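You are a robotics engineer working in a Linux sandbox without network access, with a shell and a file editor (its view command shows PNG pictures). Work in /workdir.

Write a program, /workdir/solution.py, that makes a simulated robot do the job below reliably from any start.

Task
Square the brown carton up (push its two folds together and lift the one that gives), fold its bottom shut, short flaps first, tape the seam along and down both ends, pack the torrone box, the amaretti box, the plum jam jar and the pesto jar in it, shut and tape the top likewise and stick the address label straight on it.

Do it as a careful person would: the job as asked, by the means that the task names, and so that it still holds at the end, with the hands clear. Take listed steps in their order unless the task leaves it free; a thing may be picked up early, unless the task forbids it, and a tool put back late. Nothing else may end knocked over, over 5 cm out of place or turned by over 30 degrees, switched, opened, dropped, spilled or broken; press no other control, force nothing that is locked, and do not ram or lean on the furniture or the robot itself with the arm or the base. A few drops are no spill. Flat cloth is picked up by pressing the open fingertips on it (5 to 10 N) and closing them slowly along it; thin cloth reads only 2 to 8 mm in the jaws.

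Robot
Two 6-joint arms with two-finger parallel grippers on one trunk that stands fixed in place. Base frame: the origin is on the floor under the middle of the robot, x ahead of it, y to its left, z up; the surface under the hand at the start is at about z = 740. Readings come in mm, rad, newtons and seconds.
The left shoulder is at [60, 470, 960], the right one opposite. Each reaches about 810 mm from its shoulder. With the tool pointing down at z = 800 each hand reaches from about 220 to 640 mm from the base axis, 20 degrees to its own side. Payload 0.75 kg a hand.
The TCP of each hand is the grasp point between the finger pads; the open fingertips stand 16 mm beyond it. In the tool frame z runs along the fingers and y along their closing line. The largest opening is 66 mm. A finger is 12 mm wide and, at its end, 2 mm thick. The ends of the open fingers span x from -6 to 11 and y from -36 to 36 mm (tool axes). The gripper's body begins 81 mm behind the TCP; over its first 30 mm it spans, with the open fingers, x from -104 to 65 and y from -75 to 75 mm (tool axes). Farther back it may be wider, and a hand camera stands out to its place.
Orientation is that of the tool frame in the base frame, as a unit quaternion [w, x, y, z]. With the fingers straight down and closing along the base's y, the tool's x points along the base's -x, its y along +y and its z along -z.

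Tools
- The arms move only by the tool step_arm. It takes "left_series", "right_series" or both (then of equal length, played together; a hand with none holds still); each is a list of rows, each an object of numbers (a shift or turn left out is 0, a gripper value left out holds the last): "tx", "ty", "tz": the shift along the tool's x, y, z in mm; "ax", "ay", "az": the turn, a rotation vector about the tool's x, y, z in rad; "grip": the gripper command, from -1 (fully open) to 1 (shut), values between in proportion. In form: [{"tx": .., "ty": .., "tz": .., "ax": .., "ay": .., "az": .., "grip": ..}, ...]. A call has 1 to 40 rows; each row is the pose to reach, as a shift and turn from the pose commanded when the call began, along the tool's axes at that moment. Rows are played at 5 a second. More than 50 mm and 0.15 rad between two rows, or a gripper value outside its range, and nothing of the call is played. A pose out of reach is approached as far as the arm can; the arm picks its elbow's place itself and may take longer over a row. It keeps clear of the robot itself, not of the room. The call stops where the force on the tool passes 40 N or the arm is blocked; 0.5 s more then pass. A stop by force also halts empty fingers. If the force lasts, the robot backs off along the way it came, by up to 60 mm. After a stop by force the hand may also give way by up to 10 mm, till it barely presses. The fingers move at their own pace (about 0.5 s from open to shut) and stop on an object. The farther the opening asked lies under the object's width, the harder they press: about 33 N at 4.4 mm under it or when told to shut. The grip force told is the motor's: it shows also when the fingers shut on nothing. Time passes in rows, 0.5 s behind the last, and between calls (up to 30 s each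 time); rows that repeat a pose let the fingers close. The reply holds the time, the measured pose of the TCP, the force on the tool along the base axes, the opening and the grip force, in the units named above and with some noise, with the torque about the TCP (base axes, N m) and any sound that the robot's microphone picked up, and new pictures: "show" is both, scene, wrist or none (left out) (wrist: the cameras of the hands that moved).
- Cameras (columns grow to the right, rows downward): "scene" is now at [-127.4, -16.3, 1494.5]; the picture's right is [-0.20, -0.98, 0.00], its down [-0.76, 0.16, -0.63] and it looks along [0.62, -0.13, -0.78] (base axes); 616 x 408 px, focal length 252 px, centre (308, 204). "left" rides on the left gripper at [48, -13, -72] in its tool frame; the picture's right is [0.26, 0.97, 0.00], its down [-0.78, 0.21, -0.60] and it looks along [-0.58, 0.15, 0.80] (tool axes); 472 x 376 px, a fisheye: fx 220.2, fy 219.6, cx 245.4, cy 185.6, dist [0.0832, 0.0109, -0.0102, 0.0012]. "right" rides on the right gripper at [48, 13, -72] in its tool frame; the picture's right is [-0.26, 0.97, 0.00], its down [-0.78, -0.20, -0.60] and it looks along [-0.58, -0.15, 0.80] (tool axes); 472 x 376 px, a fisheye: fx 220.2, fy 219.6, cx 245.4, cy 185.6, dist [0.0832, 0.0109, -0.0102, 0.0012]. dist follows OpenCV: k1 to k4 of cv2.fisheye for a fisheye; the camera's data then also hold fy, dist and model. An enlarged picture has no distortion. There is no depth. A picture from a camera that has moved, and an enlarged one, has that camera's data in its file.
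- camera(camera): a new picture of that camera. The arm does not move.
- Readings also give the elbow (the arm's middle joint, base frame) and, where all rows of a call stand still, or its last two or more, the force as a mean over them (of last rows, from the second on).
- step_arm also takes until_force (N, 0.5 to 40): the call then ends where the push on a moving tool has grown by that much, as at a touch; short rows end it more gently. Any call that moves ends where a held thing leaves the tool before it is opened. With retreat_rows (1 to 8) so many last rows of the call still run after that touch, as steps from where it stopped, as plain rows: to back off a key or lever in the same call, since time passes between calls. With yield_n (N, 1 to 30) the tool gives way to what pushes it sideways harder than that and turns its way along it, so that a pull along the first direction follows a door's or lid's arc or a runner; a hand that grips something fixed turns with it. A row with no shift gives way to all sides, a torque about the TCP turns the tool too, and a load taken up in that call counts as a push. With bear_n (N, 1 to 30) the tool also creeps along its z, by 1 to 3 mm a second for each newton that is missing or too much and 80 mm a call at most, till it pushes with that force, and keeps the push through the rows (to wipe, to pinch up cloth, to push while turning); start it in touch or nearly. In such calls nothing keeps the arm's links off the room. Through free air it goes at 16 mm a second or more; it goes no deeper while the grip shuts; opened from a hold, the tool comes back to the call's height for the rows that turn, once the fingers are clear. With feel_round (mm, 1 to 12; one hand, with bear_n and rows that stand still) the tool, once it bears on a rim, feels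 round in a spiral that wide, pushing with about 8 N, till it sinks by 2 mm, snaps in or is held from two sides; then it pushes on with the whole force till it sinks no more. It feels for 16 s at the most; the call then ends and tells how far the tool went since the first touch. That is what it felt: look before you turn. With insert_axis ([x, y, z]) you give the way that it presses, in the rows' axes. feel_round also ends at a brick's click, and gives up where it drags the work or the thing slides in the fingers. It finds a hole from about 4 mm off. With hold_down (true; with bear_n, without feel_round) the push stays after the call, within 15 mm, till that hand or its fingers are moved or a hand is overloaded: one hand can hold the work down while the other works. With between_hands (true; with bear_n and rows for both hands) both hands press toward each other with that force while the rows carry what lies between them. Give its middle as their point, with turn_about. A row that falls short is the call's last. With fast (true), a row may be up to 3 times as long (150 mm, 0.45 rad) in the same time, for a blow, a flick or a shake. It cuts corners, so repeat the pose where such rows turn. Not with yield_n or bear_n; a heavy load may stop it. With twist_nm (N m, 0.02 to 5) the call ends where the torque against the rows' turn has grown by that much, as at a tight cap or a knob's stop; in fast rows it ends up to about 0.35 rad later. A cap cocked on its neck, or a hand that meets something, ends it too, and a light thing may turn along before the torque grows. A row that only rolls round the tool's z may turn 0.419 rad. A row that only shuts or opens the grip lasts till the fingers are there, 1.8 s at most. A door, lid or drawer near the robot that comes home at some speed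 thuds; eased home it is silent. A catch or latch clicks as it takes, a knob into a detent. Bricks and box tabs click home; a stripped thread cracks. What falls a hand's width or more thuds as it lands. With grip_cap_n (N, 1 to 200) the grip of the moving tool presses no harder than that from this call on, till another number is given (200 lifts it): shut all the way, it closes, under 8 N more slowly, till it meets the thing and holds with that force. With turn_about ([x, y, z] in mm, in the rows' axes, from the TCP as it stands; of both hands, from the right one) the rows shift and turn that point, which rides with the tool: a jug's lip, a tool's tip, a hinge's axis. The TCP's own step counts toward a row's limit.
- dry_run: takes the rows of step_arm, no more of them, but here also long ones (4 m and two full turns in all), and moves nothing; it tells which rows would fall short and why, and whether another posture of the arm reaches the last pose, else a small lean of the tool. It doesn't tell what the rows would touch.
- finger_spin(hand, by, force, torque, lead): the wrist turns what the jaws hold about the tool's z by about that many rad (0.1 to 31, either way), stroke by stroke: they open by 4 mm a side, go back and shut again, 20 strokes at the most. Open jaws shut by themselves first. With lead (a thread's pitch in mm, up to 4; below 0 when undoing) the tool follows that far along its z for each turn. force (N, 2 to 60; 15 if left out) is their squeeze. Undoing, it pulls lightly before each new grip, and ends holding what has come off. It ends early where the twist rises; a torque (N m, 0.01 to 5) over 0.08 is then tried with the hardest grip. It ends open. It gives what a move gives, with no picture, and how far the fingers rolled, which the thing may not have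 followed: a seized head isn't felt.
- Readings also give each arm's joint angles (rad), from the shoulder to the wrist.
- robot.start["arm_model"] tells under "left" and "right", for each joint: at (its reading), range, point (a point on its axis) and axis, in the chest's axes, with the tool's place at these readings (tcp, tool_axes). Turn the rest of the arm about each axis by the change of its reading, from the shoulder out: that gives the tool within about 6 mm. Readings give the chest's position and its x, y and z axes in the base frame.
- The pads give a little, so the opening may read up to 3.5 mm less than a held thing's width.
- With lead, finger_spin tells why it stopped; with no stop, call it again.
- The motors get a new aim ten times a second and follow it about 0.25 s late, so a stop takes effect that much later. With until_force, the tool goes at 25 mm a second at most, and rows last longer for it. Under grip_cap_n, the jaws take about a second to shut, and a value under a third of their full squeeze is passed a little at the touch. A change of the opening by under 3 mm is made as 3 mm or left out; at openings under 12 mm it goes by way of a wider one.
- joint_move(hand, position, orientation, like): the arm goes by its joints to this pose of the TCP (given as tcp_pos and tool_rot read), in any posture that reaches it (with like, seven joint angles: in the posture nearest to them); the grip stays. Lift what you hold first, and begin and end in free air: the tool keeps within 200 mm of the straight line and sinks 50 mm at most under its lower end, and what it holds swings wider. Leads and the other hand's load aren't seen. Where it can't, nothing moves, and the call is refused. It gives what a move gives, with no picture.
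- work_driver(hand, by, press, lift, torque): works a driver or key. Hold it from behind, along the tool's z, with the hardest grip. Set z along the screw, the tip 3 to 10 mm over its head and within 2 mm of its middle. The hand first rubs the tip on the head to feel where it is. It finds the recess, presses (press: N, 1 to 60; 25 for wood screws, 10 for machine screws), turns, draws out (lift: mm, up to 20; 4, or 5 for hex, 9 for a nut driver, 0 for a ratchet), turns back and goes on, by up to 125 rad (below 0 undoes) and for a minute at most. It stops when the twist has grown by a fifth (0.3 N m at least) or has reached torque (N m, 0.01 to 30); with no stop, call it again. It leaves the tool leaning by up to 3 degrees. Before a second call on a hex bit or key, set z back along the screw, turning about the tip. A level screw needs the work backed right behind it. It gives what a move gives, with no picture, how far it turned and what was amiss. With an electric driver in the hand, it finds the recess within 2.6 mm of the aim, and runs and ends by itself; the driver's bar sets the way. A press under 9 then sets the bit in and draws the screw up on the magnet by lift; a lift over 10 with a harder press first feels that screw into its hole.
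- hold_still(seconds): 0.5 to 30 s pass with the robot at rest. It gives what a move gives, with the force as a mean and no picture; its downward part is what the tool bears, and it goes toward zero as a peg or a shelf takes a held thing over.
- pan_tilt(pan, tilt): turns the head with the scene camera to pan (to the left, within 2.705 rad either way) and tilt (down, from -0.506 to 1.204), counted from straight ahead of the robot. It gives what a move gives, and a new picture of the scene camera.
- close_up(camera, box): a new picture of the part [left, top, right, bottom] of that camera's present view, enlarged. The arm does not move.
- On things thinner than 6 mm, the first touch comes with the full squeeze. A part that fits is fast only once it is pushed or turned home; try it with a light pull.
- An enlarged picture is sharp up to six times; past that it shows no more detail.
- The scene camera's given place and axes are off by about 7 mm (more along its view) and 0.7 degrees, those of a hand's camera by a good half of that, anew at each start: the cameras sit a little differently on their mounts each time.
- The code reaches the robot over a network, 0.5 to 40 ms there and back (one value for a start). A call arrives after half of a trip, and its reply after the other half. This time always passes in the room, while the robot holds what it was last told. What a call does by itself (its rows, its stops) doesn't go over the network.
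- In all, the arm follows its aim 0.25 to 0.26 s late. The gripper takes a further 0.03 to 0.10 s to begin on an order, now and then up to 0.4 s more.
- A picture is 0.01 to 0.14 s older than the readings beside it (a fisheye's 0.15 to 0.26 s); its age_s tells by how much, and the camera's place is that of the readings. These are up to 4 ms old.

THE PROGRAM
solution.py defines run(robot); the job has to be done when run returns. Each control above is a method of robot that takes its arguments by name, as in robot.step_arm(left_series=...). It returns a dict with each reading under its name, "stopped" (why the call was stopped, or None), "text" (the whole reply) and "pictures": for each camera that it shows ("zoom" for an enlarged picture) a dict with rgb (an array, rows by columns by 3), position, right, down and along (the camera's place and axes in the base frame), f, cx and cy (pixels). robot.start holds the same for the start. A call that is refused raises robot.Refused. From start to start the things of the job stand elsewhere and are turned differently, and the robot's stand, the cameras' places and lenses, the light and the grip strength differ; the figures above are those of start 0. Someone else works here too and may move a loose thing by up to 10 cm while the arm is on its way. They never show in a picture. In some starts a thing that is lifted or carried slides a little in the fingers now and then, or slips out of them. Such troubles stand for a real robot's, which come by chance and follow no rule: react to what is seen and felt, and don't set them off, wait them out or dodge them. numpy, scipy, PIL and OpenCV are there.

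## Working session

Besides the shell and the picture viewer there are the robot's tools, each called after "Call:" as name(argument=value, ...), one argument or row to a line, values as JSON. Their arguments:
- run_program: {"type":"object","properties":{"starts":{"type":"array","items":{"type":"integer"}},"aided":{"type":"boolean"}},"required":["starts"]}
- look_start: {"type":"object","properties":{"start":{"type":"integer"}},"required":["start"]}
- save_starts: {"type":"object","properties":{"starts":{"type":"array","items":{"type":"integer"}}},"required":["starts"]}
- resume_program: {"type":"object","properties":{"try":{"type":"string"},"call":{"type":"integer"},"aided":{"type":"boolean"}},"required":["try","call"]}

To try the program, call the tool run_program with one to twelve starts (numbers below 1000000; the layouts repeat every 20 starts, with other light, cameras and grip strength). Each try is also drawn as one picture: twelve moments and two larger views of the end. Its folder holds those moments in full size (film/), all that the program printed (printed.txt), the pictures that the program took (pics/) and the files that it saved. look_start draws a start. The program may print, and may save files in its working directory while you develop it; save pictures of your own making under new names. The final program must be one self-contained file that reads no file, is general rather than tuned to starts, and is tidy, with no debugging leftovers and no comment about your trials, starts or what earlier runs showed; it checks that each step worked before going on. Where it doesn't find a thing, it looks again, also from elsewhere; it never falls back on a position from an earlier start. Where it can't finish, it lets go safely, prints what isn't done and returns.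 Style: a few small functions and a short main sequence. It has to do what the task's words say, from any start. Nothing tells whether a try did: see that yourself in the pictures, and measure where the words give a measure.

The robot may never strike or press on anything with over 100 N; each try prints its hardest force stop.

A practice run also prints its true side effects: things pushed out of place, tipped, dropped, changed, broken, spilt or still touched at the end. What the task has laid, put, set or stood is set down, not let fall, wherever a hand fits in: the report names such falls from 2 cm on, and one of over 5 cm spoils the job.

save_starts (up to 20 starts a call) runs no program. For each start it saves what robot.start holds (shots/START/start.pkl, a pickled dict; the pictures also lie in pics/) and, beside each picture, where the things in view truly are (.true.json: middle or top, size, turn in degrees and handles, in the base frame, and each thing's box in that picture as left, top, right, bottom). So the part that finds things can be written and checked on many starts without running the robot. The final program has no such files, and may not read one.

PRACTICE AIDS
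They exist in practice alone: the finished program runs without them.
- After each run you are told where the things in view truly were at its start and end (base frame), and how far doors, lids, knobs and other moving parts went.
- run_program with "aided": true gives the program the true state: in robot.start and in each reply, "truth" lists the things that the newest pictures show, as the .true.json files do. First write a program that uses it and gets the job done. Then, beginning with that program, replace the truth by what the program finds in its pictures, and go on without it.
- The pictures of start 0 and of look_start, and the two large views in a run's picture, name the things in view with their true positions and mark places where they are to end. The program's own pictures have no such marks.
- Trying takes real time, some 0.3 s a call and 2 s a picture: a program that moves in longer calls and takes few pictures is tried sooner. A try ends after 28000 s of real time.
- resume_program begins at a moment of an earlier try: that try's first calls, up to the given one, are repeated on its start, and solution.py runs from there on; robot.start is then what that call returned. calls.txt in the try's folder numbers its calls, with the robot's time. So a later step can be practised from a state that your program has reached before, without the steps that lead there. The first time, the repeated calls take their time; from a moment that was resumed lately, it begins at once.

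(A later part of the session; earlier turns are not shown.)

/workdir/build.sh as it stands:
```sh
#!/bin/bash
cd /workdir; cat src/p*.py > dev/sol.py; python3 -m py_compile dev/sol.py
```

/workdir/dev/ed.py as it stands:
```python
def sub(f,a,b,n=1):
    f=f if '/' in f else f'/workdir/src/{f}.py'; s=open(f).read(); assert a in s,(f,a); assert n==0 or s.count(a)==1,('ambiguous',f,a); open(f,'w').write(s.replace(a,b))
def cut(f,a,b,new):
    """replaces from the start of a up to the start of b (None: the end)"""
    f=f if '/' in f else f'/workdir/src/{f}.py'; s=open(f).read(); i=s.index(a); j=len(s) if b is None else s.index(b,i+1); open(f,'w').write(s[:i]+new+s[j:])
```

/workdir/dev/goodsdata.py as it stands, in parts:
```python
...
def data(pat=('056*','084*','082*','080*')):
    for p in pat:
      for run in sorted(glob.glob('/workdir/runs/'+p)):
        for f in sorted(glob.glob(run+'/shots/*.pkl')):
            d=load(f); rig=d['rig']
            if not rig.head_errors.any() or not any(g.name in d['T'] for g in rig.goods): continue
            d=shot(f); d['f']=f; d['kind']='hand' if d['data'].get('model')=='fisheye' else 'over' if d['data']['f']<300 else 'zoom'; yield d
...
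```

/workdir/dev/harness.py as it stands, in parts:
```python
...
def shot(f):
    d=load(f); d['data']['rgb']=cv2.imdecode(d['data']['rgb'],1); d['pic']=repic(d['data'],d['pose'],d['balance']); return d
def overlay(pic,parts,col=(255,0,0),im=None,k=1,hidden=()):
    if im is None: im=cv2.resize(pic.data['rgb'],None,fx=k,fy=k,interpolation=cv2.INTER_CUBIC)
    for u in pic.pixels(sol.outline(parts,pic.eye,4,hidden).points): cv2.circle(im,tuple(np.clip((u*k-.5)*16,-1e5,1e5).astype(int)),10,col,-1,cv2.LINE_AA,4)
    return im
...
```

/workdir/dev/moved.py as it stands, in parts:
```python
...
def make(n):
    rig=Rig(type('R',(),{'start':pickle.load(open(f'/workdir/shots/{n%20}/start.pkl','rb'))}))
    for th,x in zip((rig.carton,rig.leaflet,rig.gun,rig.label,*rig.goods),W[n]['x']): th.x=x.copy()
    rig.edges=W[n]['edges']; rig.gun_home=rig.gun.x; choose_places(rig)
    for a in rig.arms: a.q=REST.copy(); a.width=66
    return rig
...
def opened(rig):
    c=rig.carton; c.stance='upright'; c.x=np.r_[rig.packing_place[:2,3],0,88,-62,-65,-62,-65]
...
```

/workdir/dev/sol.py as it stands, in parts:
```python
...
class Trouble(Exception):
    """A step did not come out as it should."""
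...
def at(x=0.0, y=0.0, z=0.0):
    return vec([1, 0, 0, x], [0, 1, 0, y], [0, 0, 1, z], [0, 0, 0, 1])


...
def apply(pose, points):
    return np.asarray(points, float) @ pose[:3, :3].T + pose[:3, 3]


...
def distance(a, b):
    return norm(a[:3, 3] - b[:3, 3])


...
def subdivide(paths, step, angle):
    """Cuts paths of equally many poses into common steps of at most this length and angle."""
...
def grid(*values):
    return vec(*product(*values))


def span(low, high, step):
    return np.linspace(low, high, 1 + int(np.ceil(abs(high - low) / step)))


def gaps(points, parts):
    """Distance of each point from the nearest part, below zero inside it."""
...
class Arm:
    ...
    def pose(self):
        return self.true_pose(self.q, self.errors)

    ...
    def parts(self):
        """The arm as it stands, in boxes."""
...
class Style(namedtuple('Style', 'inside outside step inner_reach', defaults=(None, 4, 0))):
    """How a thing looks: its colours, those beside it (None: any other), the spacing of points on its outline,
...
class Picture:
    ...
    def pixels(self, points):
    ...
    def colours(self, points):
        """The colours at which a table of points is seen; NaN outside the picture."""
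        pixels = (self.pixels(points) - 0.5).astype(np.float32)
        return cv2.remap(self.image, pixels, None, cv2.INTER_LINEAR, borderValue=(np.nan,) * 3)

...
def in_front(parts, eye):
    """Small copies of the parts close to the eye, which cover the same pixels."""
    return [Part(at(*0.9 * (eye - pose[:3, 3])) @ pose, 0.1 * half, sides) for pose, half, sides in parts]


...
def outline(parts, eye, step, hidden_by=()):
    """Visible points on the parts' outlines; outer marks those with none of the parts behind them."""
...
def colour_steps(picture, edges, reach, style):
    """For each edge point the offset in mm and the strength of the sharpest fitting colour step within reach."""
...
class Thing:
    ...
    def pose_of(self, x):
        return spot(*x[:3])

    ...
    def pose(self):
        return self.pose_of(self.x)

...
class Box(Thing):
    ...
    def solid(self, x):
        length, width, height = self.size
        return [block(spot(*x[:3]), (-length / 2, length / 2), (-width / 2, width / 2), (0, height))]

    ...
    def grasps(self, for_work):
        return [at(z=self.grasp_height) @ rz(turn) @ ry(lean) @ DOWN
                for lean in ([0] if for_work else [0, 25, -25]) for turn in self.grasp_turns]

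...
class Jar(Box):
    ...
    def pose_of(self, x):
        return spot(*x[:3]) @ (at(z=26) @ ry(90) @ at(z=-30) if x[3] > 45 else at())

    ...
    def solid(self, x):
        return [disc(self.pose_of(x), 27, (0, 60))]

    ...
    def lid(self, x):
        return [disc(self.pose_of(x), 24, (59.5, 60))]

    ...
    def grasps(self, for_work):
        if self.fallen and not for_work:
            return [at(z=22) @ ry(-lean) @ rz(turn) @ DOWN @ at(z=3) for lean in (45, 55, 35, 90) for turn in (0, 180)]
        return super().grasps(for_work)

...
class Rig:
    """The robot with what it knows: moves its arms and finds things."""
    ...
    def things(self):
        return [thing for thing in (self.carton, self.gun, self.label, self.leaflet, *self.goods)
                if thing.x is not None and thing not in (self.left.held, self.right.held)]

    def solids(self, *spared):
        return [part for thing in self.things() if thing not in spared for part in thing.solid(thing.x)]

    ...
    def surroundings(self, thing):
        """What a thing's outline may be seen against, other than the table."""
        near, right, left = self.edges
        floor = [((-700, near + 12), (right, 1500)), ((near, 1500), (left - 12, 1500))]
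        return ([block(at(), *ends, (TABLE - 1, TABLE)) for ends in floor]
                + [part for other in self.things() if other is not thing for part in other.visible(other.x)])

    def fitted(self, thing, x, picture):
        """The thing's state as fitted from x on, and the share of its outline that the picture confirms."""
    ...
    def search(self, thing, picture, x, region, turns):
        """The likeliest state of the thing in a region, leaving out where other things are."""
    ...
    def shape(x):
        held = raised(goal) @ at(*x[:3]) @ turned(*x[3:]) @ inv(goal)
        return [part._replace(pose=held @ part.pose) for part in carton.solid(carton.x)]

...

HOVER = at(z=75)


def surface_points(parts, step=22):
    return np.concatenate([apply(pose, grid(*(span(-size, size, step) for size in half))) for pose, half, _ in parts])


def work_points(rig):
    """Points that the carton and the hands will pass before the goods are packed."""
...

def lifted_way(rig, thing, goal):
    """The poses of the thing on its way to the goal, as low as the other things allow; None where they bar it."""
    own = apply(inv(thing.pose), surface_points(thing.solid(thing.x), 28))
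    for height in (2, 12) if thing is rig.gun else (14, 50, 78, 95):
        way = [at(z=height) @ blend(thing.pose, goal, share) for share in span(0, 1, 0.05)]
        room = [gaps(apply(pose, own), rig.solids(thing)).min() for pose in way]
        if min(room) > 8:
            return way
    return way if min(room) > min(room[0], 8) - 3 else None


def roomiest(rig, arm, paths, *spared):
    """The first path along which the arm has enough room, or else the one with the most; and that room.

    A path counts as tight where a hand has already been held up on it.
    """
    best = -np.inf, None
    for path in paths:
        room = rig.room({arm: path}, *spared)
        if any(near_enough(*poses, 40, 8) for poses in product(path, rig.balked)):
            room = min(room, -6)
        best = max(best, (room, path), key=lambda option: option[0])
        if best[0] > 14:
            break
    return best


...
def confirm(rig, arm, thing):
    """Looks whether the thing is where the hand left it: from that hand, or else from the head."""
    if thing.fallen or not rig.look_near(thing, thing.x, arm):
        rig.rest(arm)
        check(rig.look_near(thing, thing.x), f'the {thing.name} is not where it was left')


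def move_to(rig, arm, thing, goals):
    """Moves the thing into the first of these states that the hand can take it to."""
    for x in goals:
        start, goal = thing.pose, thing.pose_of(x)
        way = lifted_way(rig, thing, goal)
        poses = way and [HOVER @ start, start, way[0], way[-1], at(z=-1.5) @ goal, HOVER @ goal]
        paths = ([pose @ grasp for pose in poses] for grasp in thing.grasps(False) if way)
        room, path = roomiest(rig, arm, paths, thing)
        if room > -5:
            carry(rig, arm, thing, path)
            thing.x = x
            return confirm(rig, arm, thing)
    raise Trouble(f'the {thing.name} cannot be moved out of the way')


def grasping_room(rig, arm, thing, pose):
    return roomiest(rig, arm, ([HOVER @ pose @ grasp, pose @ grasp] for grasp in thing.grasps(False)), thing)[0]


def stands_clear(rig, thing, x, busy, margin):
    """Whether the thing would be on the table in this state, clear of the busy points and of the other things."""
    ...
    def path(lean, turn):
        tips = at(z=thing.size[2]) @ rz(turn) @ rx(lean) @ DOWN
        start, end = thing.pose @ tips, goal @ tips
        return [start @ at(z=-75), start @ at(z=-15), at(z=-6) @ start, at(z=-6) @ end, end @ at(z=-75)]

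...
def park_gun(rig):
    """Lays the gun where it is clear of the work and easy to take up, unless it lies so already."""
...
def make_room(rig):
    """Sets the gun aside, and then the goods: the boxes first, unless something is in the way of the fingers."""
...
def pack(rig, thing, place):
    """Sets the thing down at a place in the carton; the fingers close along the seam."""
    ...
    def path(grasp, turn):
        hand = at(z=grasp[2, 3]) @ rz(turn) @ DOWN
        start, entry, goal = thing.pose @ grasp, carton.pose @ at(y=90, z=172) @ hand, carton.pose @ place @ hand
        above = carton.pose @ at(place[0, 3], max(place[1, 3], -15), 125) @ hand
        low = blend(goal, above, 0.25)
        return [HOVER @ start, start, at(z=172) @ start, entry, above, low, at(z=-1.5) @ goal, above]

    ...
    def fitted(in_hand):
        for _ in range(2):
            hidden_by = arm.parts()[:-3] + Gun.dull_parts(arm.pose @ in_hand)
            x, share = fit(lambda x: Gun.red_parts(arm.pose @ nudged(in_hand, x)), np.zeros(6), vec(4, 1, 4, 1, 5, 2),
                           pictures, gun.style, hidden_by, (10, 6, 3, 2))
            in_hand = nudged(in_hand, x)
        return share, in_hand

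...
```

```bash
cd /workdir && cat runs/114_start271/say.txt | cut -c1-200; grep -n "def room" -A12 src/p5.py >/dev/null; sed -n '/^class Arm/,$p' src/p2.py
```

```text
   110 head tape gu 0.77 [491 -662 -2 0] err[-4 -5 -1] 
   111 head torrone 1.00 [428 342 -0] err[-8 0 -0] 
   112 head amarett 1.00 [581 342 -1] err[-7 1 0] 
   114 head pesto j MISS 0.90 [194 10 255 90]  
   115 head pesto j MISS 0.36 [600 -160 0 0]  
   118 head pesto j MISS 0.91 [199 10 255 90]  
   119 head pesto j MISS 0.91 [520 390 0 0]  
   126 hand pesto j 0.68 [194 12 255 90] err[-7 1 0] 
   RETRY 128 'the pesto jar cannot be moved out of the way') set_aside:1842 stand_up:1861
   135 head pesto j MISS 1.00 [197 12 255 90]  
   137 head pesto j MISS 0.97 [197 12 255 90]  
   138 head pesto j MISS 0.55 [590 40 -94 90]  
   141 head pesto j MISS 1.00 [197 12 255 90]  
   142 head pesto j MISS 0.54 [590 45 255 90]  
   149 hand pesto j 0.56 [195 11 264 90] err[-6 -0 0] 
   RETRY 151 'the pesto jar cannot be moved out of the way') set_aside:1842 stand_up:1861
   RETRY 157 'the pesto jar cannot be moved out of the way') make_room:1950 insist:2346 set_aside:1842 stand_up:1861
   164 head tape gu 0.76 [491 -663 -2 0] err[-4 -5 -1] 
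   165 head torrone 1.00 [428 342 -0] err[-8 0 -0] 
   166 head amarett 1.00 [580 342 -1] err[-8 1 -0] 
   167 head plum ja 1.00 [220 -62 0 0] err[-7 -1 0] 
   172 hand plum ja 1.00 [221 -64 -0 0] err[-6 -3 0] 
   179 hand plum ja 0.95 [242 -91 -0 0] err[-5 -4 0] 
   184 hand plum ja 0.84 [243 -88 0 0] err[-4 -1 0] 
   187 hand plum ja MISS 0.44 [243 -88 0 0]  
   RETRY 187 'the plum jam jar was moved') set_aside:1846 move_to:1771 carry:1724 take:1702 check_unmoved:1692
   194 head plum ja 0.98 [241 -89 0 0] err[-6 -2 0] 
   198 hand plum ja 0.88 [243 -88 -0 0] err[-4 -1 0] 
   203 hand plum ja MISS 0.44 [243 -83 0 0]  
   RETRY 203 'the plum jam jar was moved') set_aside:1846 move_to:1771 carry:1724 take:1702 check_unmoved:1692
   RETRY 209 'the plum jam jar was moved') make_room:1950 insist:2346 set_aside:1846 move_to:1771 carry:1724 take:1702 check_unmoved:1692
FAIL 2 Trouble('the plum jam jar was moved') call 215 @insist:2346 make_room:1950 insist:2346 set_aside:1846 move_to:1771 carry:1724 take:1702 check_unmoved:1692 check:26
class Arm:
    """Kinematics of one arm, with its calibration and with the give of its soft joints."""

    def __init__(self, name, start):
        model, chest = start['arm_model'][name], vec(*start['chest position'])
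        self.name, self.side = name, 1 if name == 'left' else -1
        self.zero, self.range = vec(*model['at'])[JOINTS], vec(*model['range'])[JOINTS]
        self.points, self.axes = vec(*model['point'])[JOINTS] + chest, unit(vec(*model['axis'])[JOINTS])
        self.tip = axes(*model['tool_axes'], chest + model['tcp']) @ TIP
        self.errors = np.zeros(17)
        self.held, self.way, self.load, self.mass = None, [], np.zeros((0, 3)), 0.0
        self.read(start)
        self.command = self.q + self.lead(self.q, 0)
        self.note_free()

    def read(self, reply):
        self.q = vec(*reply[self.name + '_joint angles'])[JOINTS]
        self.width, self.squeeze = reply[self.name + '_gripper_width'], reply[self.name + '_finger_force']

    @property
    def holds(self):
        """Whether the fingers are still on what they took, if only on a narrower part of it."""
        return self.held is not None and self.width > self.held.thickness - (15 if self.squeeze > 5 else 6)

    def chain(self, q):
        """Pose of the hand by the plain model, and a point and the direction of each joint's axis."""
        pose, points, directions = np.eye(4), [], []
        for point, axis, angle in zip(self.points, self.axes, q - self.zero):
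            points.append(pose[:3, :3] @ point + pose[:3, 3])
            directions.append(pose[:3, :3] @ axis)
            joint = np.eye(4)
            joint[:3, :3] = cv2.Rodrigues(axis * angle)[0]
            joint[:3, 3] = point - joint[:3, :3] @ point
            pose = pose @ joint
        return pose @ self.tip, vec(*points), vec(*directions)

    def mount(self, errors):
        return at(*self.points[0] + errors[6:9]) @ turned(*errors[9:11]) @ at(*-self.points[0])

    def true_pose(self, q, errors):
        """errors: six joint offsets, shift and tilt of the arm's mount, shift and turn of its camera."""
        return self.mount(errors) @ self.chain(q + np.radians(errors[:6]))[0]

    def camera_fix(self, q, errors):
        """What takes the told place of the hand's camera to its true place."""
        lens = at(45, 0, -88)
        return self.true_pose(q, errors) @ lens @ at(*errors[11:14]) @ turned(*errors[14:]) @ inv(
            self.chain(q)[0] @ lens)

    @property
    def pose(self):
        return self.true_pose(self.q, self.errors)

    def joints_for(self, pose, q):
        """Joint angles near q that give this pose, whatever their limits; None where it is out of reach."""
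        goal, offsets = inv(self.mount(self.errors)) @ pose, np.radians(self.errors[:6])
        q = q + offsets
        for _ in range(40):
            now, points, directions = self.chain(q)
            shift, turn = difference(now, goal)
            miss = np.r_[shift, 200 * np.radians(turn)]
            if norm(miss) < 0.05:
                break
            slopes = np.c_[np.cross(directions, now[:3, 3] - points), 200 * directions]
            step = np.linalg.solve(slopes @ slopes.T + 25 * np.eye(6), slopes @ miss)
            q = q + step * min(1, 0.4 / np.abs(step).max())
        return q - offsets if norm(miss) < 1.5 else None

    def slack(self, q):
        return np.minimum(q - self.range[:, 0], self.range[:, 1] - q).min(-1)

    def follow(self, poses, q):
        """Joint angles along the poses from q on; None where the arm cannot follow."""
        track = []
        for pose in poses:
            q = self.joints_for(pose, q)
            if q is None or self.slack(q) < 0.02:
                return None
            track.append(q)
        return vec(*track)

    def postures(self, pose):
        """The joint angles that give this pose: with the wrist bent one way or the other."""
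        x, y, z = apply(pose, (0, 0, -216)) - self.points[1]
        for roll, bend in product((0, 1.5, -1.5), (1.2, -1.2)) if norm((x, y, z)) < 610 else ():
            q = self.joints_for(pose, vec(np.arctan2(y, x) * self.axes[0, 2], 0.2, 1.7, roll, bend, 0))
            if q is not None and self.slack(q * (1, 1, 1, 0, 0, 0)) > 0.02:
                flipped = q * (1, 1, 1, 1, -1, 1) + (0, 0, 0, np.pi, 0, np.pi)
                return [q for q in wrapped(vec(q, flipped), 2 * np.pi) if self.slack(q) > 0.02]
        return []

    def track(self, path):
        """Joint angles along the path, in the posture that follows it most easily; None where none does."""
        def effort(track):
            strain = 30 * max(0, 0.25 - self.slack(track).min()) + 20 * max(0, 0.3 - np.abs(track[:, 4]).min())
            return strain + np.abs(track[0] - self.q).sum() / 2

        poses = subdivide([[path[0], *path]], 40, 12)[0]
        tracks = [self.follow(poses, q) for q in self.postures(path[0])]
        return min((track for track in tracks if track is not None), key=effort, default=None)

    def lead(self, q, heading):
        """How far the command must lead the joints against gravity, and against friction when heading either way."""
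        pose, points, directions = self.chain(q)
        torque = np.zeros(6)
        for centre, count, mass in ((points[2], 2, 1.2), (points[4], 4, 1.0), (apply(pose, (-18, 0, -126)), 6, 0.8),
                                    (apply(pose, self.load.sum(0) / max(len(self.load), 1)), 6, self.mass)):
            torque[:count] -= mass * 9.81e-3 * np.cross(directions[:count], centre - points[:count])[:, 2]
        return SAG * torque + heading * (FRICTION + LOAD_FRICTION * np.abs(torque))

    def plan(self, poses):
        """The commands for the TCP that lead the hand through the poses, from its present command on."""
        q = self.q if self.aim is None else self.joints_for(self.aim, self.q)
        track = None if q is None else self.follow(poses, q)
        check(track is not None, f'the {self.name} arm cannot follow its path')
        heading, commands = self.heading, [self.command]
        for before, after in pairwise([q, *track]):
            heading = np.clip(heading + (after - before) / 0.002, -1, 1)
            commands.append(after + self.lead(after, heading))
        return Plan([self.tcp(command) for command in commands], poses[-1], commands[-1], heading)

    def beyond(self, pose):
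        """The pose, shifted by as much as the hand lags sideways behind its aim, as far as the arm reaches."""
        lag = np.zeros(2) if self.aim is None else np.clip((self.aim - self.pose)[:2, 3], -30, 30)
        aims = (at(*share * lag) @ pose for share in (1, 0.5))
        return next((aim for aim in aims if self.follow([aim], self.q) is not None), pose)

    def tcp(self, q):
        return self.chain(q)[0] @ inv(TIP)

    def note_free(self):
        """The hand touches nothing, so its command lies within the joints' friction of where it is."""
        low, high = self.lead(self.q, -1), self.lead(self.q, 1)
        lead = np.clip(self.command - self.q, low, high)
        self.command, self.heading, self.aim = self.q + lead, (2 * lead - low - high) / (high - low), None

    def body(self, q):
        """Points on the arm, and the thickness round each."""
        joints = self.chain(q)[1]
        links = np.r_[np.linspace(joints[1], joints[2], 8)[4:], np.linspace(joints[2], joints[4], 8)]
        hand = apply(self.true_pose(q, self.errors), np.r_[hand_points(round(self.width)), self.load])
        return np.r_[links, hand], np.r_[np.full(len(links), 34), np.zeros(len(hand))]

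    def parts(self):
        """The arm as it stands, in boxes."""
        _, joints, (_, across, *_) = self.chain(self.q)
        pose, w = self.pose, self.width / 2
        links = [block(axes(across, np.cross(unit(b - a), across), unit(b - a), a), (-32, 32), (-32, 32),
                       (-25, norm(b - a) + 25)) for a, b in (joints[[1, 2]], joints[[2, 4]])]
        fingers = [block(pose, x, side * vec(w, w + y), z) for side in (-1, 1) for x, y, z in (
            ((-13, 8), 12, (-22, 0)), ((-22, 15), 22, (-48, -22)), ((-30, 25), 28, (-88, -48)))]
        return [*links, *fingers, block(pose, (-21, 15), (-76, 76), (-116, -88)),
                block(pose, (-115, 27), (-24, 24), (-160, -111)), block(pose, (-35, 30), (-35, 35), (-240, -116))]
```

```bash
cd /workdir && cat > dev/t271.py <<'E'
from harness import *
ims=[]
for n in (184,187,203):
    d=shot(f'/workdir/runs/114_start271/shots/{n:04d}.pkl'); rig,pic=d['rig'],d['pic']; th=rig.goods[2]
    hid=[*sol.TRUNK,*rig.left.parts(),*rig.right.parts()]+sol.in_front(rig.surroundings(th),pic.eye)
    x,s=rig.fitted(th,th.x,pic); print(n,x,s)
    im=overlay(pic,th.lid(x),k=2,hidden=hid)
    e=sol.outline(th.lid(x),pic.eye,4,hid); o,st=sol.colour_steps(pic,e,4,sol.Style(sol.is_lid,sol.anything)); print(len(o),np.c_[o,st].T)
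    print(pic.colours((e.points-2*e.outward)[None])[0][::3].T)
    ims.append(im)
cv2.imwrite('/workdir/v/a.png',np.hstack(ims)[:,:,::-1][::1,::1])
E
cd dev && python3 t271.py
```

```text
184 [242.6 -88.5  -0.    0. ] 0.8709677419354839
31 [[  0.1   1.1   1.7   0.    3.6   0.1   0.    0.1   0.1   0.4   0.4  -0.6   0.3   0.3   0.    0.    0.    0.3   0.3   0.1   1.4   3.3   2.5   3.    3.9  -0.3  -0.3  -0.6  -0.1   0.    0.1]
 [ 62.6  56.2  68.7  98.1 103.3 122.3  79.5  92.6  82.   88.9  64.3  81.9 106.5 114.5 166.  158.4  64.7  78.5  66.8  65.2  62.1  57.   41.4  67.3  58.2  48.   59.   61.3  60.9  66.6  61.2]]
[[165.3 166.6 170.8 202.2 239.6 246.2 180.5 179.5 174.1 167.3 163.9]
 [133.7 134.2 138.  163.4 207.7 240.  145.2 144.4 139.2 134.4 131.8]
 [ 53.3  56.4  57.5  72.6 102.2 163.6  61.6  61.5  57.5  56.3  53. ]]
187 [242.8 -88.2   0.    0. ] 0.44
11 [[ -0.3   0.1   0.1   0.1   0.1   0.    0.2   0.2   0.3  -0.6  -0.2]
 [ 58.4  87.5  96.5  86.3  99.   68.1  58.7  91.8  60.9 102.9 161.5]]
[[197.4 194.2 191.4 206.6]
 [158.1 155.5 154.5 169.6]
 [ 65.6  63.6  64.9  75.2]]
203 [242.3 -88.    0.    0. ] 0.4
12 [[ -0.3   2.5   3.8   0.    0.   -0.1  -0.1   0.    0.2   0.3  -0.2   0. ]
 [ 68.1  59.7  59.5  72.2 100.2  98.5  72.6  77.3  72.7  53.   54.8 104.3]]
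[[182.8 180.6 176.7 189.8]
 [146.6 144.7 142.5 154.4]
 [ 60.7  58.8  59.6  67.3]]
```

View /workdir/v/a.png

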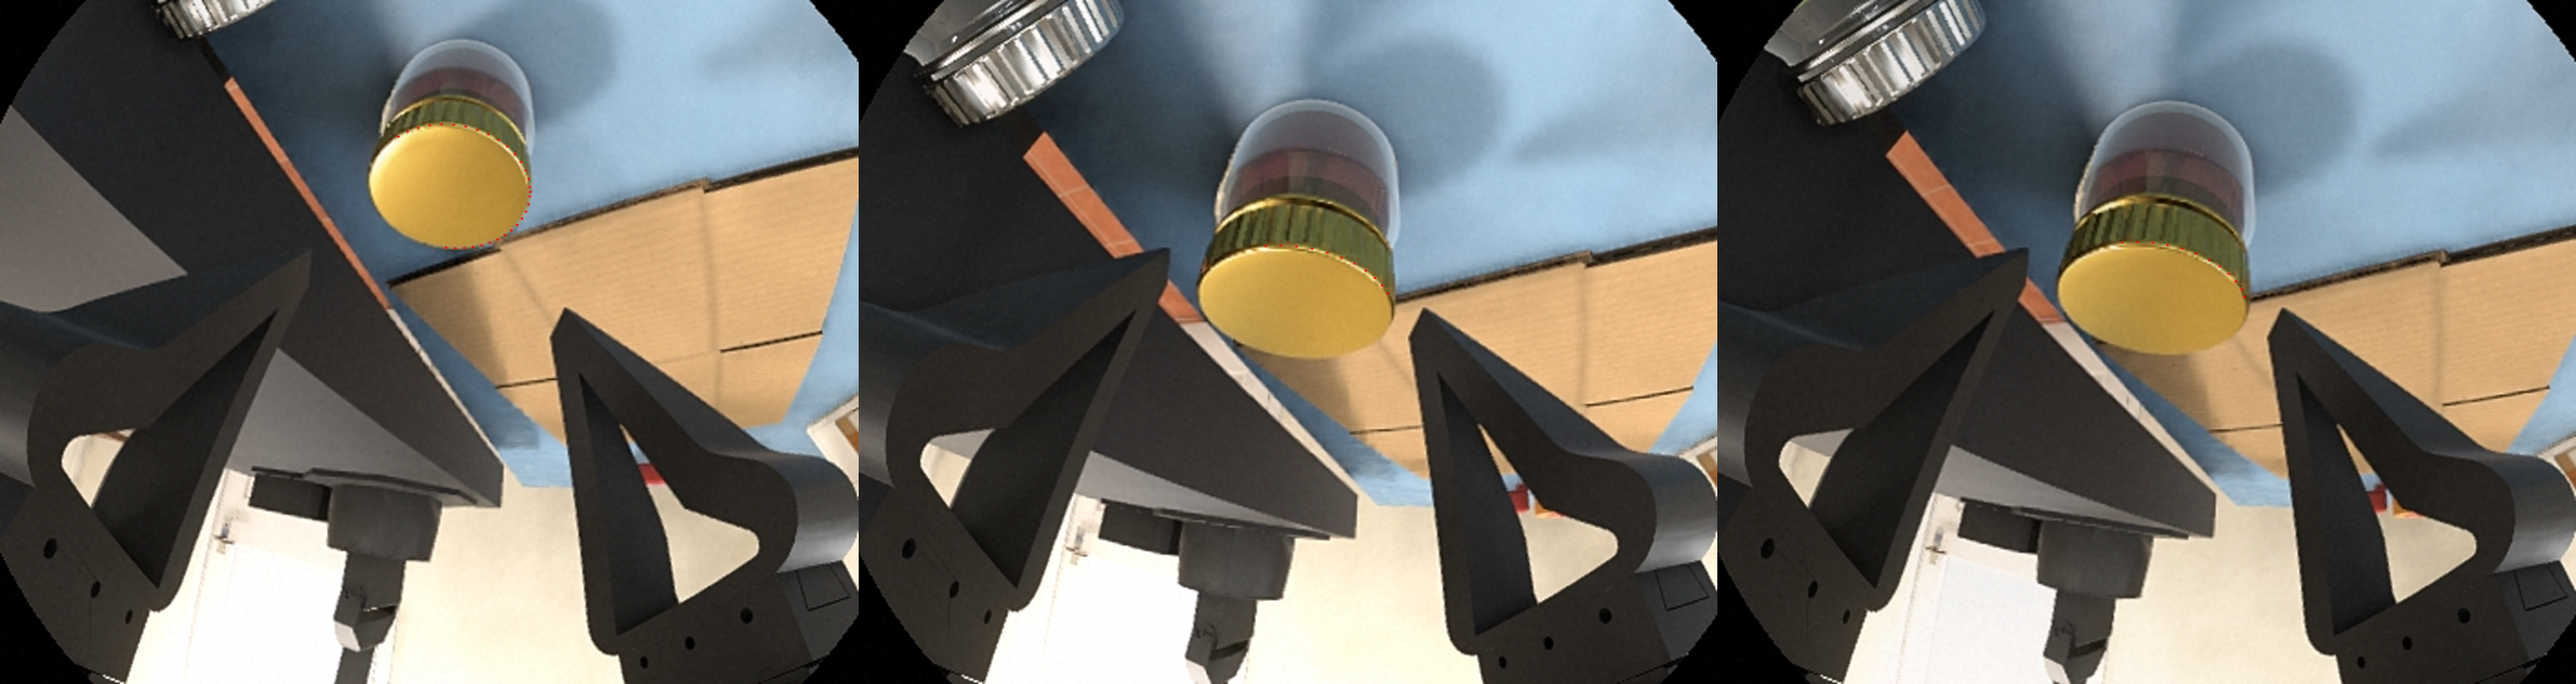

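```bash
cd /workdir && cat dev/world.py | head -30; ls -d runs/*/shots | wc -l; ls runs/*/shots/*.pkl | wc -l; df -h . | tail -1; cat > dev/heights.py <<'E'
from moved import *
from collections import Counter
C=Counter()
def carry(rig,arm,th,path):
    arm.width=min(66,th.thickness+10); h=round(path[2][2,3]-path[1][2,3]); out.append(f'{th.name[:3]}{h}:{len(path)}'); C[(type(th).__name__,h)]+=1
sol.carry=carry
for n in sorted(W,key=lambda n:n%20)[int(sys.argv[1])::2]:
    rig=make(n); out=[]; t=time.process_time(); make_room(rig); print(n%20,*out,f'{time.process_time()-t:.0f}s',flush=True)
print(sorted(C.items()))
E
cd dev; (python3 heights.py 0 > /tmp/h0 2>&1 & python3 heights.py 1 > /tmp/h1 2>&1; wait); cat /tmp/h0 /tmp/h1
```

```text
"""a rig with the true layout of a surveyed start, for offline checks"""
import sys; sys.path[:0]=['/workdir/dev']
from harness import *
from sol import *
def world(n,robot=None):
    if robot is None: robot=type('R',(),{'start':pickle.load(open(f'/workdir/shots/{n}/start.pkl','rb'))})
    rig=Rig(robot); W=pickle.load(open('/workdir/state/worlds.pkl','rb'))[n]
    for th,x in zip((rig.carton,rig.leaflet,rig.gun,rig.label,*rig.goods),W['x']): th.x=np.r_[x,0] if isinstance(th,(Jar,Gun)) and len(x)==3 else x.copy()
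    rig.edges=W['edges']; return rig
if __name__=='__main__':
    W={}
    for n in (1,2,3,6,9,11,12,16,18,19):
        F=sorted(glob.glob(f'/workdir/runs/056_start{n}/shots/*.pkl')); S=[shot(f) for f in F[:2]+F[28:]]; rig=S[-1]['rig'] if len(S)>2 else S[1]['rig']
        new=Rig(type('R',(),{'start':pickle.load(open(f'/workdir/shots/{n}/start.pkl','rb'))})); new.arms=new.left,new.right=rig.arms
        ov=S[2 if len(S)>2 else 1]['pic']; new.overview=lambda:ov; new.turn_head=lambda *a:0; new.zoom=lambda P,m:ov
        ths=(new.carton,new.leaflet,new.gun,new.label,*new.goods)
        for th in ths: new.find(th)
        W[n]={'x':[th.x for th in ths],'edges':table_edges(new)}; print(n,np.array(W[n]['edges']),[th.x[:3].round().astype(int).tolist() for th in ths[1:4]])
    pickle.dump(W,open('/workdir/state/worlds.pkl','wb'))
182
19767
/dev/vda        252G   16G   67G  19% /
0 tap12:6 tor50:6 ama14:6 pes14:6 plu14:6 7s
2 tap2:6 tor95:6 pes50:6 plu50:6 ama14:6 11s
4 tap2:6 tor95:6 plu78:6 pes14:6 ama14:6 7s
6 tap2:6 tor95:6 ama14:6 pes14:6 plu95:6 8s
8 tap2:6 tor78:6 pes78:6 plu14:6 ama14:6 6s
10 tap2:6 tor95:6 ama14:6 pes14:6 plu14:6 7s
12 tap2:6 tor50:6 ama14:6 plu14:6 pes14:6 6s
14 tap2:6 tor95:6 plu78:6 pes14:6 ama95:6 5s
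16 tap2:6 tor50:6 ama14:6 plu78:6 pes14:6 6s
18 tap12:6 tor14:6 pes14:6 plu95:6 ama78:6 7s
[(('Box', 14), 9), (('Box', 50), 3), (('Box', 78), 2), (('Box', 95), 6), (('Gun', 2), 8), (('Gun', 12), 2), (('Jar', 14), 12), (('Jar', 50), 2), (('Jar', 78), 4), (('Jar', 95), 2)]
1 tap2:6 tor95:6 pes14:6 plu50:6 5s
3 tap12:6 tor78:6 plu78:6 pes14:6 ama78:6 6s
5 tap2:6 tor14:6 pes14:6 plu50:6 ama78:6 6s
7 tap2:6 tor14:6 pes14:6 plu50:6 ama78:6 6s
9 tap2:6 tor14:6 ama14:6 pes14:6 plu14:6 6s
11 tap2:6 ama14:6 tor14:6 pes95:6 plu95:6 6s
13 tap12:6 tor14:6 pes14:6 plu14:6 ama14:6 6s
15 tap12:6 ama50:6 tor50:6 plu14:6 pes14:6 5s
17 tap2:6 tor78:6 plu78:6 pes14:6 ama78:6 6s
19 tap2:6 tor78:6 plu78:6 pes14:6 ama14:6 6s
[(('Box', 14), 9), (('Box', 50), 2), (('Box', 78), 7), (('Box', 95), 1), (('Gun', 2), 7), (('Gun', 12), 3), (('Jar', 14), 12), (('Jar', 50), 3), (('Jar', 78), 3), (('Jar', 95), 2)]
```

```bash
cd /workdir && cat > dev/lying.py <<'E'
"""lying.py PART N : plans make_room with one jar lying near its start or on its way; planning only"""
from moved import *
sol.find_afresh=lambda *a:0
def lay(rig,th,rng,centre,wide):
    for _ in range(60):
        x=np.r_[centre+rng.uniform(-wide,wide,2),rng.uniform(-180,180),90]; P=surface_points(th.solid(x),15); near,right,left=rig.edges
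        others=[p for t in rig.things() if t is not th for p in (t.solid(t.x)[:1] if t is rig.label else t.solid(t.x))]+TRUNK
        if gaps(P,others).min()>-3 and x[0]>near+8 and x[1]<left-10: th.x=x; return True
def insist(rig,step,*a,tries=5):
    for k in range(tries if step is make_room else 1):
        try: return step(rig,*a)
        except Trouble:
            if k==(2 if step is make_room else 0): raise
sol.insist=insist
if __name__=='__main__':
    part,N=int(sys.argv[1]),int(sys.argv[2]); rng=np.random.default_rng(part+10*int(os.environ.get('SEED',0))); tot=bad=0; T=time.process_time()
    for n in sorted(W,key=lambda n:n%20)[part::2]:
        for i in range(N):
            rig=make(n); th=rig.goods[2+i%2]; park_gun.__name__; rig.busy=work_points(rig)
            if i%4<2:
                if not lay(rig,th,rng,th.x[:2],70): continue
                x0=th.x.copy(); tot+=1
                try: insist(rig,make_room)
                except Trouble as e: bad+=1; print(n%20,th.name,I(x0),'room:',e,I(rig.edges),flush=True)
            else:
                make_room(rig); opened(rig)
                for g in rig.goods[:2+i%2]: g.x=None
                if not lay(rig,th,rng,th.x[:2]+(rig.carton.x[:2]+(0,200)-th.x[:2])*rng.uniform(),80): continue
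                x0=th.x.copy(); tot+=1
                try: pack(rig,th,at(38-76*(i%2),-3,3.5))
                except Trouble as e: bad+=1; print(n%20,th.name,I(x0),'pack:',e,I(rig.carton.x[:2]),I(rig.edges),flush=True)
    print('bad',bad,'of',tot,f'{time.process_time()-T:.0f}s')
E
cd dev; (timeout 560 python3 lying.py 0 4 > /tmp/h0 2>&1 & timeout 560 python3 lying.py 1 4 > /tmp/h1 2>&1; wait); cat /tmp/h0 /tmp/h1
```

```text
bad 0 of 40 344s
11 pesto jar [530 188 -37 90] pack: the pesto jar cannot be moved out of the way [325 17] [195 -996 396]
19 plum jam jar [218 211 -97 90] room: the plum jam jar cannot be moved out of the way [195 -888 508]
bad 2 of 40 320s
```

```bash
cd /workdir && cat src/p1.py; cat dev/ed.py
```

```text
"""Makes up a carton, packs it, tapes it shut and labels it.

Lengths are in mm and angles in degrees, except joint angles (rad). Poses are 4 x 4 matrices; the pose of a hand
is that of the point between its fingertips.
"""
import re
from collections import namedtuple
from contextlib import suppress
from functools import cache, cached_property, partial
from itertools import islice, pairwise, product

import cv2
import numpy as np
from numpy.linalg import inv, norm
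from scipy.spatial.transform import Rotation

TABLE = 740.0


class Trouble(Exception):
    """A step did not come out as it should."""


def check(ok, what):
    if not ok:
        raise Trouble(what)


# ------------------------------------------------------------------------------------------------------ geometry

Part = namedtuple('Part', 'pose half sides')


def vec(*values):
    return np.array(values, float)


def unit(v):
    return v / norm(v, axis=-1, keepdims=True)


def at(x=0.0, y=0.0, z=0.0):
    return vec([1, 0, 0, x], [0, 1, 0, y], [0, 0, 1, z], [0, 0, 0, 1])


def turned(x=0.0, y=0.0, z=0.0):
    """The turn by this rotation vector."""
    pose = np.eye(4)
    pose[:3, :3] = cv2.Rodrigues(np.radians(vec(x, y, z)))[0]
    return pose


def rx(angle):
    return turned(x=angle)


def ry(angle):
    return turned(y=angle)


def rz(angle):
    return turned(z=angle)


def axes(x, y, z, origin=(0, 0, 0)):
    pose = at(*origin)
    pose[:3, :3] = Rotation.from_matrix(np.c_[x, y, z]).as_matrix()
    return pose


def spot(x, y, yaw=0.0):
    """A pose on the table."""
    return at(x, y, TABLE) @ rz(yaw)


def yaw_of(pose):
    return np.degrees(np.arctan2(pose[1, 0], pose[0, 0]))


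def apply(pose, points):
    return np.asarray(points, float) @ pose[:3, :3].T + pose[:3, 3]


def difference(a, b):
    """Shift and turn from pose a to pose b, along the base axes."""
    return b[:3, 3] - a[:3, 3], np.degrees(cv2.Rodrigues(b[:3, :3] @ a[:3, :3].T)[0].ravel())


def distance(a, b):
    return norm(a[:3, 3] - b[:3, 3])


def near_enough(pose, goal, shift=12, turn=4):
    return np.all(norm(difference(pose, goal), axis=1) < (shift, turn))


def blend(a, b, share):
    shift, turn = difference(a, b)
    pose = turned(*turn * share) @ a
    pose[:3, 3] = a[:3, 3] + shift * share
    return pose


def subdivide(paths, step, angle):
    """Cuts paths of equally many poses into common steps of at most this length and angle."""
    steps = [[] for _ in paths]
    for legs in zip(*map(pairwise, paths)):
        count = 1 + int(max(max(norm(s) / step, norm(t) / angle) for s, t in (difference(*leg) for leg in legs)))
        for poses, leg in zip(steps, legs):
            poses += [blend(*leg, (i + 1) / count) for i in range(count)]
    return steps


def wrapped(angle, period=360.0):
    return (angle + period / 2) % period - period / 2


def block(pose, x, y, z, sides=4):
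    """A box over these ranges of the pose's axes; with many sides, a cylinder along z."""
    ranges = vec(x, y, z)
    return Part(pose @ at(*ranges.mean(1)), np.ptp(ranges, axis=1) / 2, sides)


def disc(pose, radius, z):
    return block(pose, (-radius, radius), (-radius, radius), z, 24)


def grid(*values):
    return vec(*product(*values))


def span(low, high, step):
    return np.linspace(low, high, 1 + int(np.ceil(abs(high - low) / step)))


def gaps(points, parts):
    """Distance of each point from the nearest part, below zero inside it."""
    nearest = np.full(len(points), np.inf)
    for pose, half, sides in parts:
        local = np.abs((points - pose[:3, 3]) @ pose[:3, :3])
        beyond = local - half if sides == 4 else np.c_[norm(local[:, :2], axis=1), local[:, 2]] - half[1:]
        nearest = np.minimum(nearest, norm(np.maximum(beyond, 0), axis=1) + np.minimum(beyond.max(1), 0))
    return nearest


def corners(parts):
    return np.concatenate([apply(pose, grid(*[(-1, 1)] * 3) * half) for pose, half, _ in parts])


def sub(f,a,b,n=1):
    f=f if '/' in f else f'/workdir/src/{f}.py'; s=open(f).read(); assert a in s,(f,a); assert n==0 or s.count(a)==1,('ambiguous',f,a); open(f,'w').write(s.replace(a,b))
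def cut(f,a,b,new):
    """replaces from the start of a up to the start of b (None: the end)"""
    f=f if '/' in f else f'/workdir/src/{f}.py'; s=open(f).read(); i=s.index(a); j=len(s) if b is None else s.index(b,i+1); open(f,'w').write(s[:i]+new+s[j:])
```

```bash
cd /workdir && cp -r src state/src_112 && cd dev && python3 - <<'E'
from ed import *
cut('p8','def lifted_way','def roomiest','''def passing_room(rig, thing, way):
    """How near the thing comes to the others at each point of its way."""
    own = apply(inv(thing.pose), surface_points(thing.solid(thing.x), 28))
    points = [apply(pose, own) for pose in subdivide([[way[0], *way]], 20, 10)[0]]
    return gaps(np.concatenate(points), rig.solids(thing)).reshape(len(points), -1).min(1)


def straight_way(rig, thing, goal):
    """The ends of the thing's way to the goal, as low as the other things allow; None where they bar it."""
    for height in (2, 12) if thing is rig.gun else (LOW, 50, 78, 95):
        way = [at(z=height) @ pose for pose in (thing.pose, goal)]
        room = passing_room(rig, thing, way)
        if min(room) > 8:
            return way
    return way if min(room) > min(room[0], 8) - 3 else None


def ways_round(rig, thing, goal):
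    """Ways to the goal close over the table, round the other things; the shortest first."""
    near, _, left = rig.edges
    vias = (at(*place - pose[:2, 3]) @ pose for pose in (thing.pose, goal)
            for place in grid(span(near + 40, 580, 30), span(-60, left - 40, 30)))
    for via in sorted(vias, key=lambda via: distance(thing.pose, via) + distance(via, goal)):
        way = [at(z=LOW) @ pose for pose in (thing.pose, via, goal)]
        if min(passing_room(rig, thing, way)) > 8:
            yield way


''')
sub('p8',"HOVER = at(z=75)\n","HOVER, LOW = at(z=75), 14\n")
cut('p8','def move_to','def grasping_room','''def move_to(rig, arm, thing, goals):
    """Moves the thing into the first of these states that the hand can take it to; round things rather than over."""
    def path(way, grasp):
        return [pose @ grasp for pose in (HOVER @ thing.pose, thing.pose, *way, at(z=-1.5) @ goal, HOVER @ goal)]

    for x in goals:
        goal = thing.pose_of(x)
        way = straight_way(rig, thing, goal)
        room, best = roomiest(rig, arm, (path(way, grasp) for grasp in thing.grasps(False) if way), thing)
        if room > -5:
            if distance(way[0], thing.pose) > 2 * LOW:
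                lower = (path(way, inv(thing.pose) @ best[1]) for way in islice(ways_round(rig, thing, goal), 25))
                best = next((low for low in lower if rig.room({arm: low}, thing) > min(room, 10) - 1), best)
            carry(rig, arm, thing, best)
            thing.x = x
            return confirm(rig, arm, thing)
    raise Trouble(f'the {thing.name} cannot be moved out of the way')


''')
E
cd ..; ./build.sh; cd dev; (python3 heights.py 0 > /tmp/h0 2>&1 & python3 heights.py 1 > /tmp/h1 2>&1; wait); cat /tmp/h0 /tmp/h1
```

```text
0 tap12:6 tor14:7 ama14:6 pes14:6 plu14:6 7s
2 tap2:6 tor14:7 pes14:7 plu14:7 ama14:6 12s
4 tap2:6 tor95:6 plu14:7 pes14:6 ama14:6 11s
6 tap2:6 tor95:6 ama14:6 pes14:6 plu14:7 11s
8 tap2:6 tor78:6 pes14:7 plu14:6 ama14:6 9s
10 tap2:6 tor14:7 ama14:6 pes14:6 plu14:6 9s
12 tap2:6 tor50:6 ama14:6 plu14:6 pes14:6 8s
14 tap2:6 tor95:6 plu14:7 pes14:6 ama14:7 9s
16 tap2:6 tor14:7 ama14:6 plu14:7 pes14:6 7s
18 tap12:6 tor14:6 pes14:6 plu95:6 ama14:7 9s
[(('Box', 14), 15), (('Box', 50), 1), (('Box', 78), 1), (('Box', 95), 3), (('Gun', 2), 8), (('Gun', 12), 2), (('Jar', 14), 19), (('Jar', 95), 1)]
1 tap2:6 tor95:6 pes14:6 plu50:6 10s
3 tap12:6 tor78:6 plu14:7 pes14:6 ama14:7 9s
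5 tap2:6 tor14:6 pes14:6 plu14:7 ama14:7 6s
7 tap2:6 tor14:6 pes14:6 plu14:7 ama14:7 6s
9 tap2:6 tor14:6 ama14:6 pes14:6 plu14:6 6s
11 tap2:6 ama14:6 tor14:6 pes14:7 plu14:7 6s
13 tap12:6 tor14:6 pes14:6 plu14:6 ama14:6 6s
15 tap12:6 ama14:7 tor14:7 plu14:6 pes14:6 5s
17 tap2:6 tor78:6 plu14:7 pes14:6 ama14:7 10s
19 tap2:6 tor78:6 plu14:7 pes14:6 ama14:6 10s
[(('Box', 14), 15), (('Box', 78), 3), (('Box', 95), 1), (('Gun', 2), 7), (('Gun', 12), 3), (('Jar', 14), 19), (('Jar', 50), 1)]
```

```bash
cd /workdir && cat > dev/jarmask.py <<'E'
from harness import *
import copy,random
from sol import *
F=sorted(f for r in ('096','098','099','104','113','114') for f in glob.glob(f'/workdir/runs/{r}_*/shots/*.pkl')); random.seed(1); random.shuffle(F); F=F[int(sys.argv[1])::2]
sur=Rig.surroundings; rng=np.random.default_rng(0); R=[]; t0=time.time()
def look(rig,th,x,pic,mask):
    Rig.surroundings=sur if mask else (lambda *a:[])
    th.x=x.copy(); best=rig.search(th,pic,x,x[:2,None]+(-th.stray,th.stray),x[2]+span(-12,12,4))
    return max((rig.fitted(th,g,pic) for g in ([best,x] if norm(best[:2]-x[:2])>12 else [best])),key=lambda o:o[1])
for f in F:
    if time.time()-t0>400: break
    try: d=shot(f)
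    except Exception: continue
    rig,pic=d['rig'],d['pic']
    if not hasattr(rig,'busy'): continue
    for th in rig.goods[2:]:
        if th.x is None or th.fallen or th.dropped or rig.left.held: continue
        p=np.r_[th.x[:2],790]; hand=d['camera']=='left'
        if hand and norm(rig.left.pose[:3,3]-p)>60 or not hand and (d['camera']!='scene' or pic.data['f']<900 or norm(pic.pixels(p)-(np.array(pic.data['rgb'].shape[1::-1])/2))>40): continue
        x=th.x.copy(); a,b=look(rig,th,x,pic,1),look(rig,th,x,pic,0); ang=rng.uniform(0,7); far=x+np.r_[100*np.cos(ang),100*np.sin(ang),0,0]; c,e=look(rig,th,far,pic,1),look(rig,th,far,pic,0); th.x=x
        R.append((hand,a[1],b[1],norm(a[0]-b[0]),c[1]*(norm(c[0]-a[0])>8),e[1]*(norm(e[0]-a[0])>8)))
        if b[1]<0.55 or a[1]<0.55 or R[-1][3]>1.5 or max(R[-1][4:])>0.4: print(f[14:],th.name,np.round(R[-1],2).tolist(),flush=True)
R=np.array(R,float); print(len(R),'hand',R[:,0].sum(),'share',np.percentile(R[:,1:3],[0,2,10,50],axis=0).round(2).T.tolist(),'false',(R[:,4:]>=0.45).sum(0))
E
cd dev; (python3 jarmask.py 0 > /tmp/h0 2>&1 & python3 jarmask.py 1 > /tmp/h1 2>&1; wait); tail -25 /tmp/h0; tail -25 /tmp/h1
```

```text
098_start217/shots/0642.pkl plum jam jar [1.0, 0.97, 0.94, 0.27, 0.1, 0.52]
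098_start220/shots/0172.pkl pesto jar [0.0, 1.0, 1.0, 0.0, 0.6, 0.6]
099_start225/shots/0185.pkl plum jam jar [0.0, 0.98, 0.98, 0.0, 0.6, 0.6]
104_start242/shots/0694.pkl pesto jar [1.0, 1.0, 1.0, 0.0, 0.0, 0.58]
099_start235/shots/0205.pkl plum jam jar [1.0, 0.93, 0.96, 0.32, 0.36, 0.62]
104_start242/shots/0689.pkl pesto jar [1.0, 0.86, 0.86, 0.0, 0.0, 0.48]
104_start245/shots/0641.pkl plum jam jar [0.0, 1.0, 1.0, 0.0, 0.6, 0.56]
099_start225/shots/0654.pkl pesto jar [0.0, 1.0, 1.0, 0.0, 0.66, 0.66]
098_start220/shots/0219.pkl plum jam jar [1.0, 0.92, 0.92, 0.0, 0.17, 1.0]
104_start242/shots/0165.pkl pesto jar [1.0, 0.52, 1.0, 0.38, 0.28, 0.56]
098_start213/shots/0164.pkl pesto jar [0.0, 1.0, 1.0, 0.0, 0.78, 1.0]
098_start215/shots/0617.pkl plum jam jar [1.0, 1.0, 0.98, 0.79, 0.0, 0.44]
098_start215/shots/0610.pkl plum jam jar [0.0, 1.0, 0.96, 0.35, 0.84, 0.84]
098_start220/shots/0636.pkl pesto jar [0.0, 0.98, 0.98, 0.0, 0.62, 0.62]
099_start235/shots/0183.pkl plum jam jar [0.0, 0.98, 0.98, 0.0, 0.68, 0.54]
098_start221/shots/0619.pkl pesto jar [0.0, 1.0, 1.0, 0.0, 0.72, 0.72]
099_start223/shots/0189.pkl plum jam jar [1.0, 1.0, 1.0, 0.23, 0.0, 0.44]
099_start228/shots/0689.pkl pesto jar [1.0, 0.94, 0.94, 0.0, 0.0, 0.58]
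104_start246/shots/0650.pkl pesto jar [1.0, 1.0, 1.0, 0.0, 0.48, 0.48]
099_start227/shots/0183.pkl pesto jar [1.0, 0.92, 0.92, 0.0, 0.24, 0.44]
098_start214/shots/0177.pkl plum jam jar [1.0, 0.94, 0.94, 0.0, 0.0, 0.64]
099_start235/shots/0192.pkl plum jam jar [1.0, 0.92, 0.92, 0.0, 0.0, 0.51]
099_start236/shots/0689.pkl pesto jar [1.0, 0.92, 0.76, 2.08, 0.0, 0.0]
098_start204/shots/0310.pkl plum jam jar [1.0, 1.0, 1.0, 0.0, 0.0, 0.5]
260 hand 182.0 share [[0.0, 0.6, 0.88, 0.98], [0.18, 0.8, 0.9, 0.98]] false [23 54]
099_start239/shots/0166.pkl plum jam jar [1.0, 0.98, 0.98, 0.0, 0.32, 0.62]
098_start218/shots/0231.pkl plum jam jar [1.0, 1.0, 1.0, 0.0, 0.52, 0.6]
098_start212/shots/0661.pkl pesto jar [1.0, 0.88, 0.88, 0.0, 0.0, 0.73]
099_start230/shots/0216.pkl plum jam jar [1.0, 0.82, 0.82, 0.0, 0.24, 0.56]
104_start248/shots/0164.pkl pesto jar [1.0, 0.92, 0.92, 0.0, 0.2, 0.54]
099_start231/shots/0225.pkl plum jam jar [1.0, 1.0, 1.0, 0.27, 0.0, 0.73]
104_start248/shots/0180.pkl plum jam jar [0.0, 0.96, 0.96, 0.0, 0.58, 0.58]
098_start222/shots/0185.pkl plum jam jar [0.0, 1.0, 1.0, 0.0, 0.36, 0.42]
099_start230/shots/0199.pkl pesto jar [1.0, 1.0, 1.0, 0.0, 0.28, 0.45]
113_start271/shots/0195.pkl pesto jar [1.0, 0.48, 0.96, 0.58, 0.0, 0.18]
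104_start243/shots/0160.pkl plum jam jar [1.0, 0.96, 0.96, 0.0, 0.24, 0.42]
099_start230/shots/0212.pkl plum jam jar [0.0, 1.0, 1.0, 0.0, 0.58, 0.58]
099_start223/shots/0168.pkl plum jam jar [1.0, 0.94, 0.94, 0.0, 0.28, 0.48]
104_start244/shots/0644.pkl plum jam jar [1.0, 0.8, 0.8, 0.0, 0.6, 0.76]
098_start220/shots/0196.pkl pesto jar [1.0, 0.92, 0.92, 0.0, 0.45, 0.48]
099_start236/shots/0192.pkl pesto jar [0.0, 1.0, 1.0, 0.0, 0.44, 0.44]
099_start229/shots/0622.pkl plum jam jar [1.0, 0.96, 0.96, 0.0, 0.0, 0.5]
104_start243/shots/0156.pkl plum jam jar [0.0, 0.96, 0.96, 0.0, 0.56, 0.56]
098_start204/shots/0805.pkl pesto jar [0.0, 1.0, 1.0, 0.0, 0.58, 0.58]
098_start221/shots/0596.pkl plum jam jar [0.0, 0.96, 0.96, 0.0, 0.4, 0.58]
099_start230/shots/0647.pkl pesto jar [0.0, 1.0, 1.0, 0.26, 0.0, 0.5]
104_start242/shots/0659.pkl plum jam jar [0.0, 0.92, 0.92, 0.01, 0.36, 0.64]
114_start271/shots/0194.pkl plum jam jar [0.0, 0.98, 0.98, 0.0, 0.5, 0.5]
099_start231/shots/0212.pkl plum jam jar [1.0, 0.6, 0.96, 0.54, 0.0, 0.63]
259 hand 189.0 share [[0.24, 0.62, 0.87, 0.98], [0.4, 0.8, 0.88, 0.98]] false [19 49]
```

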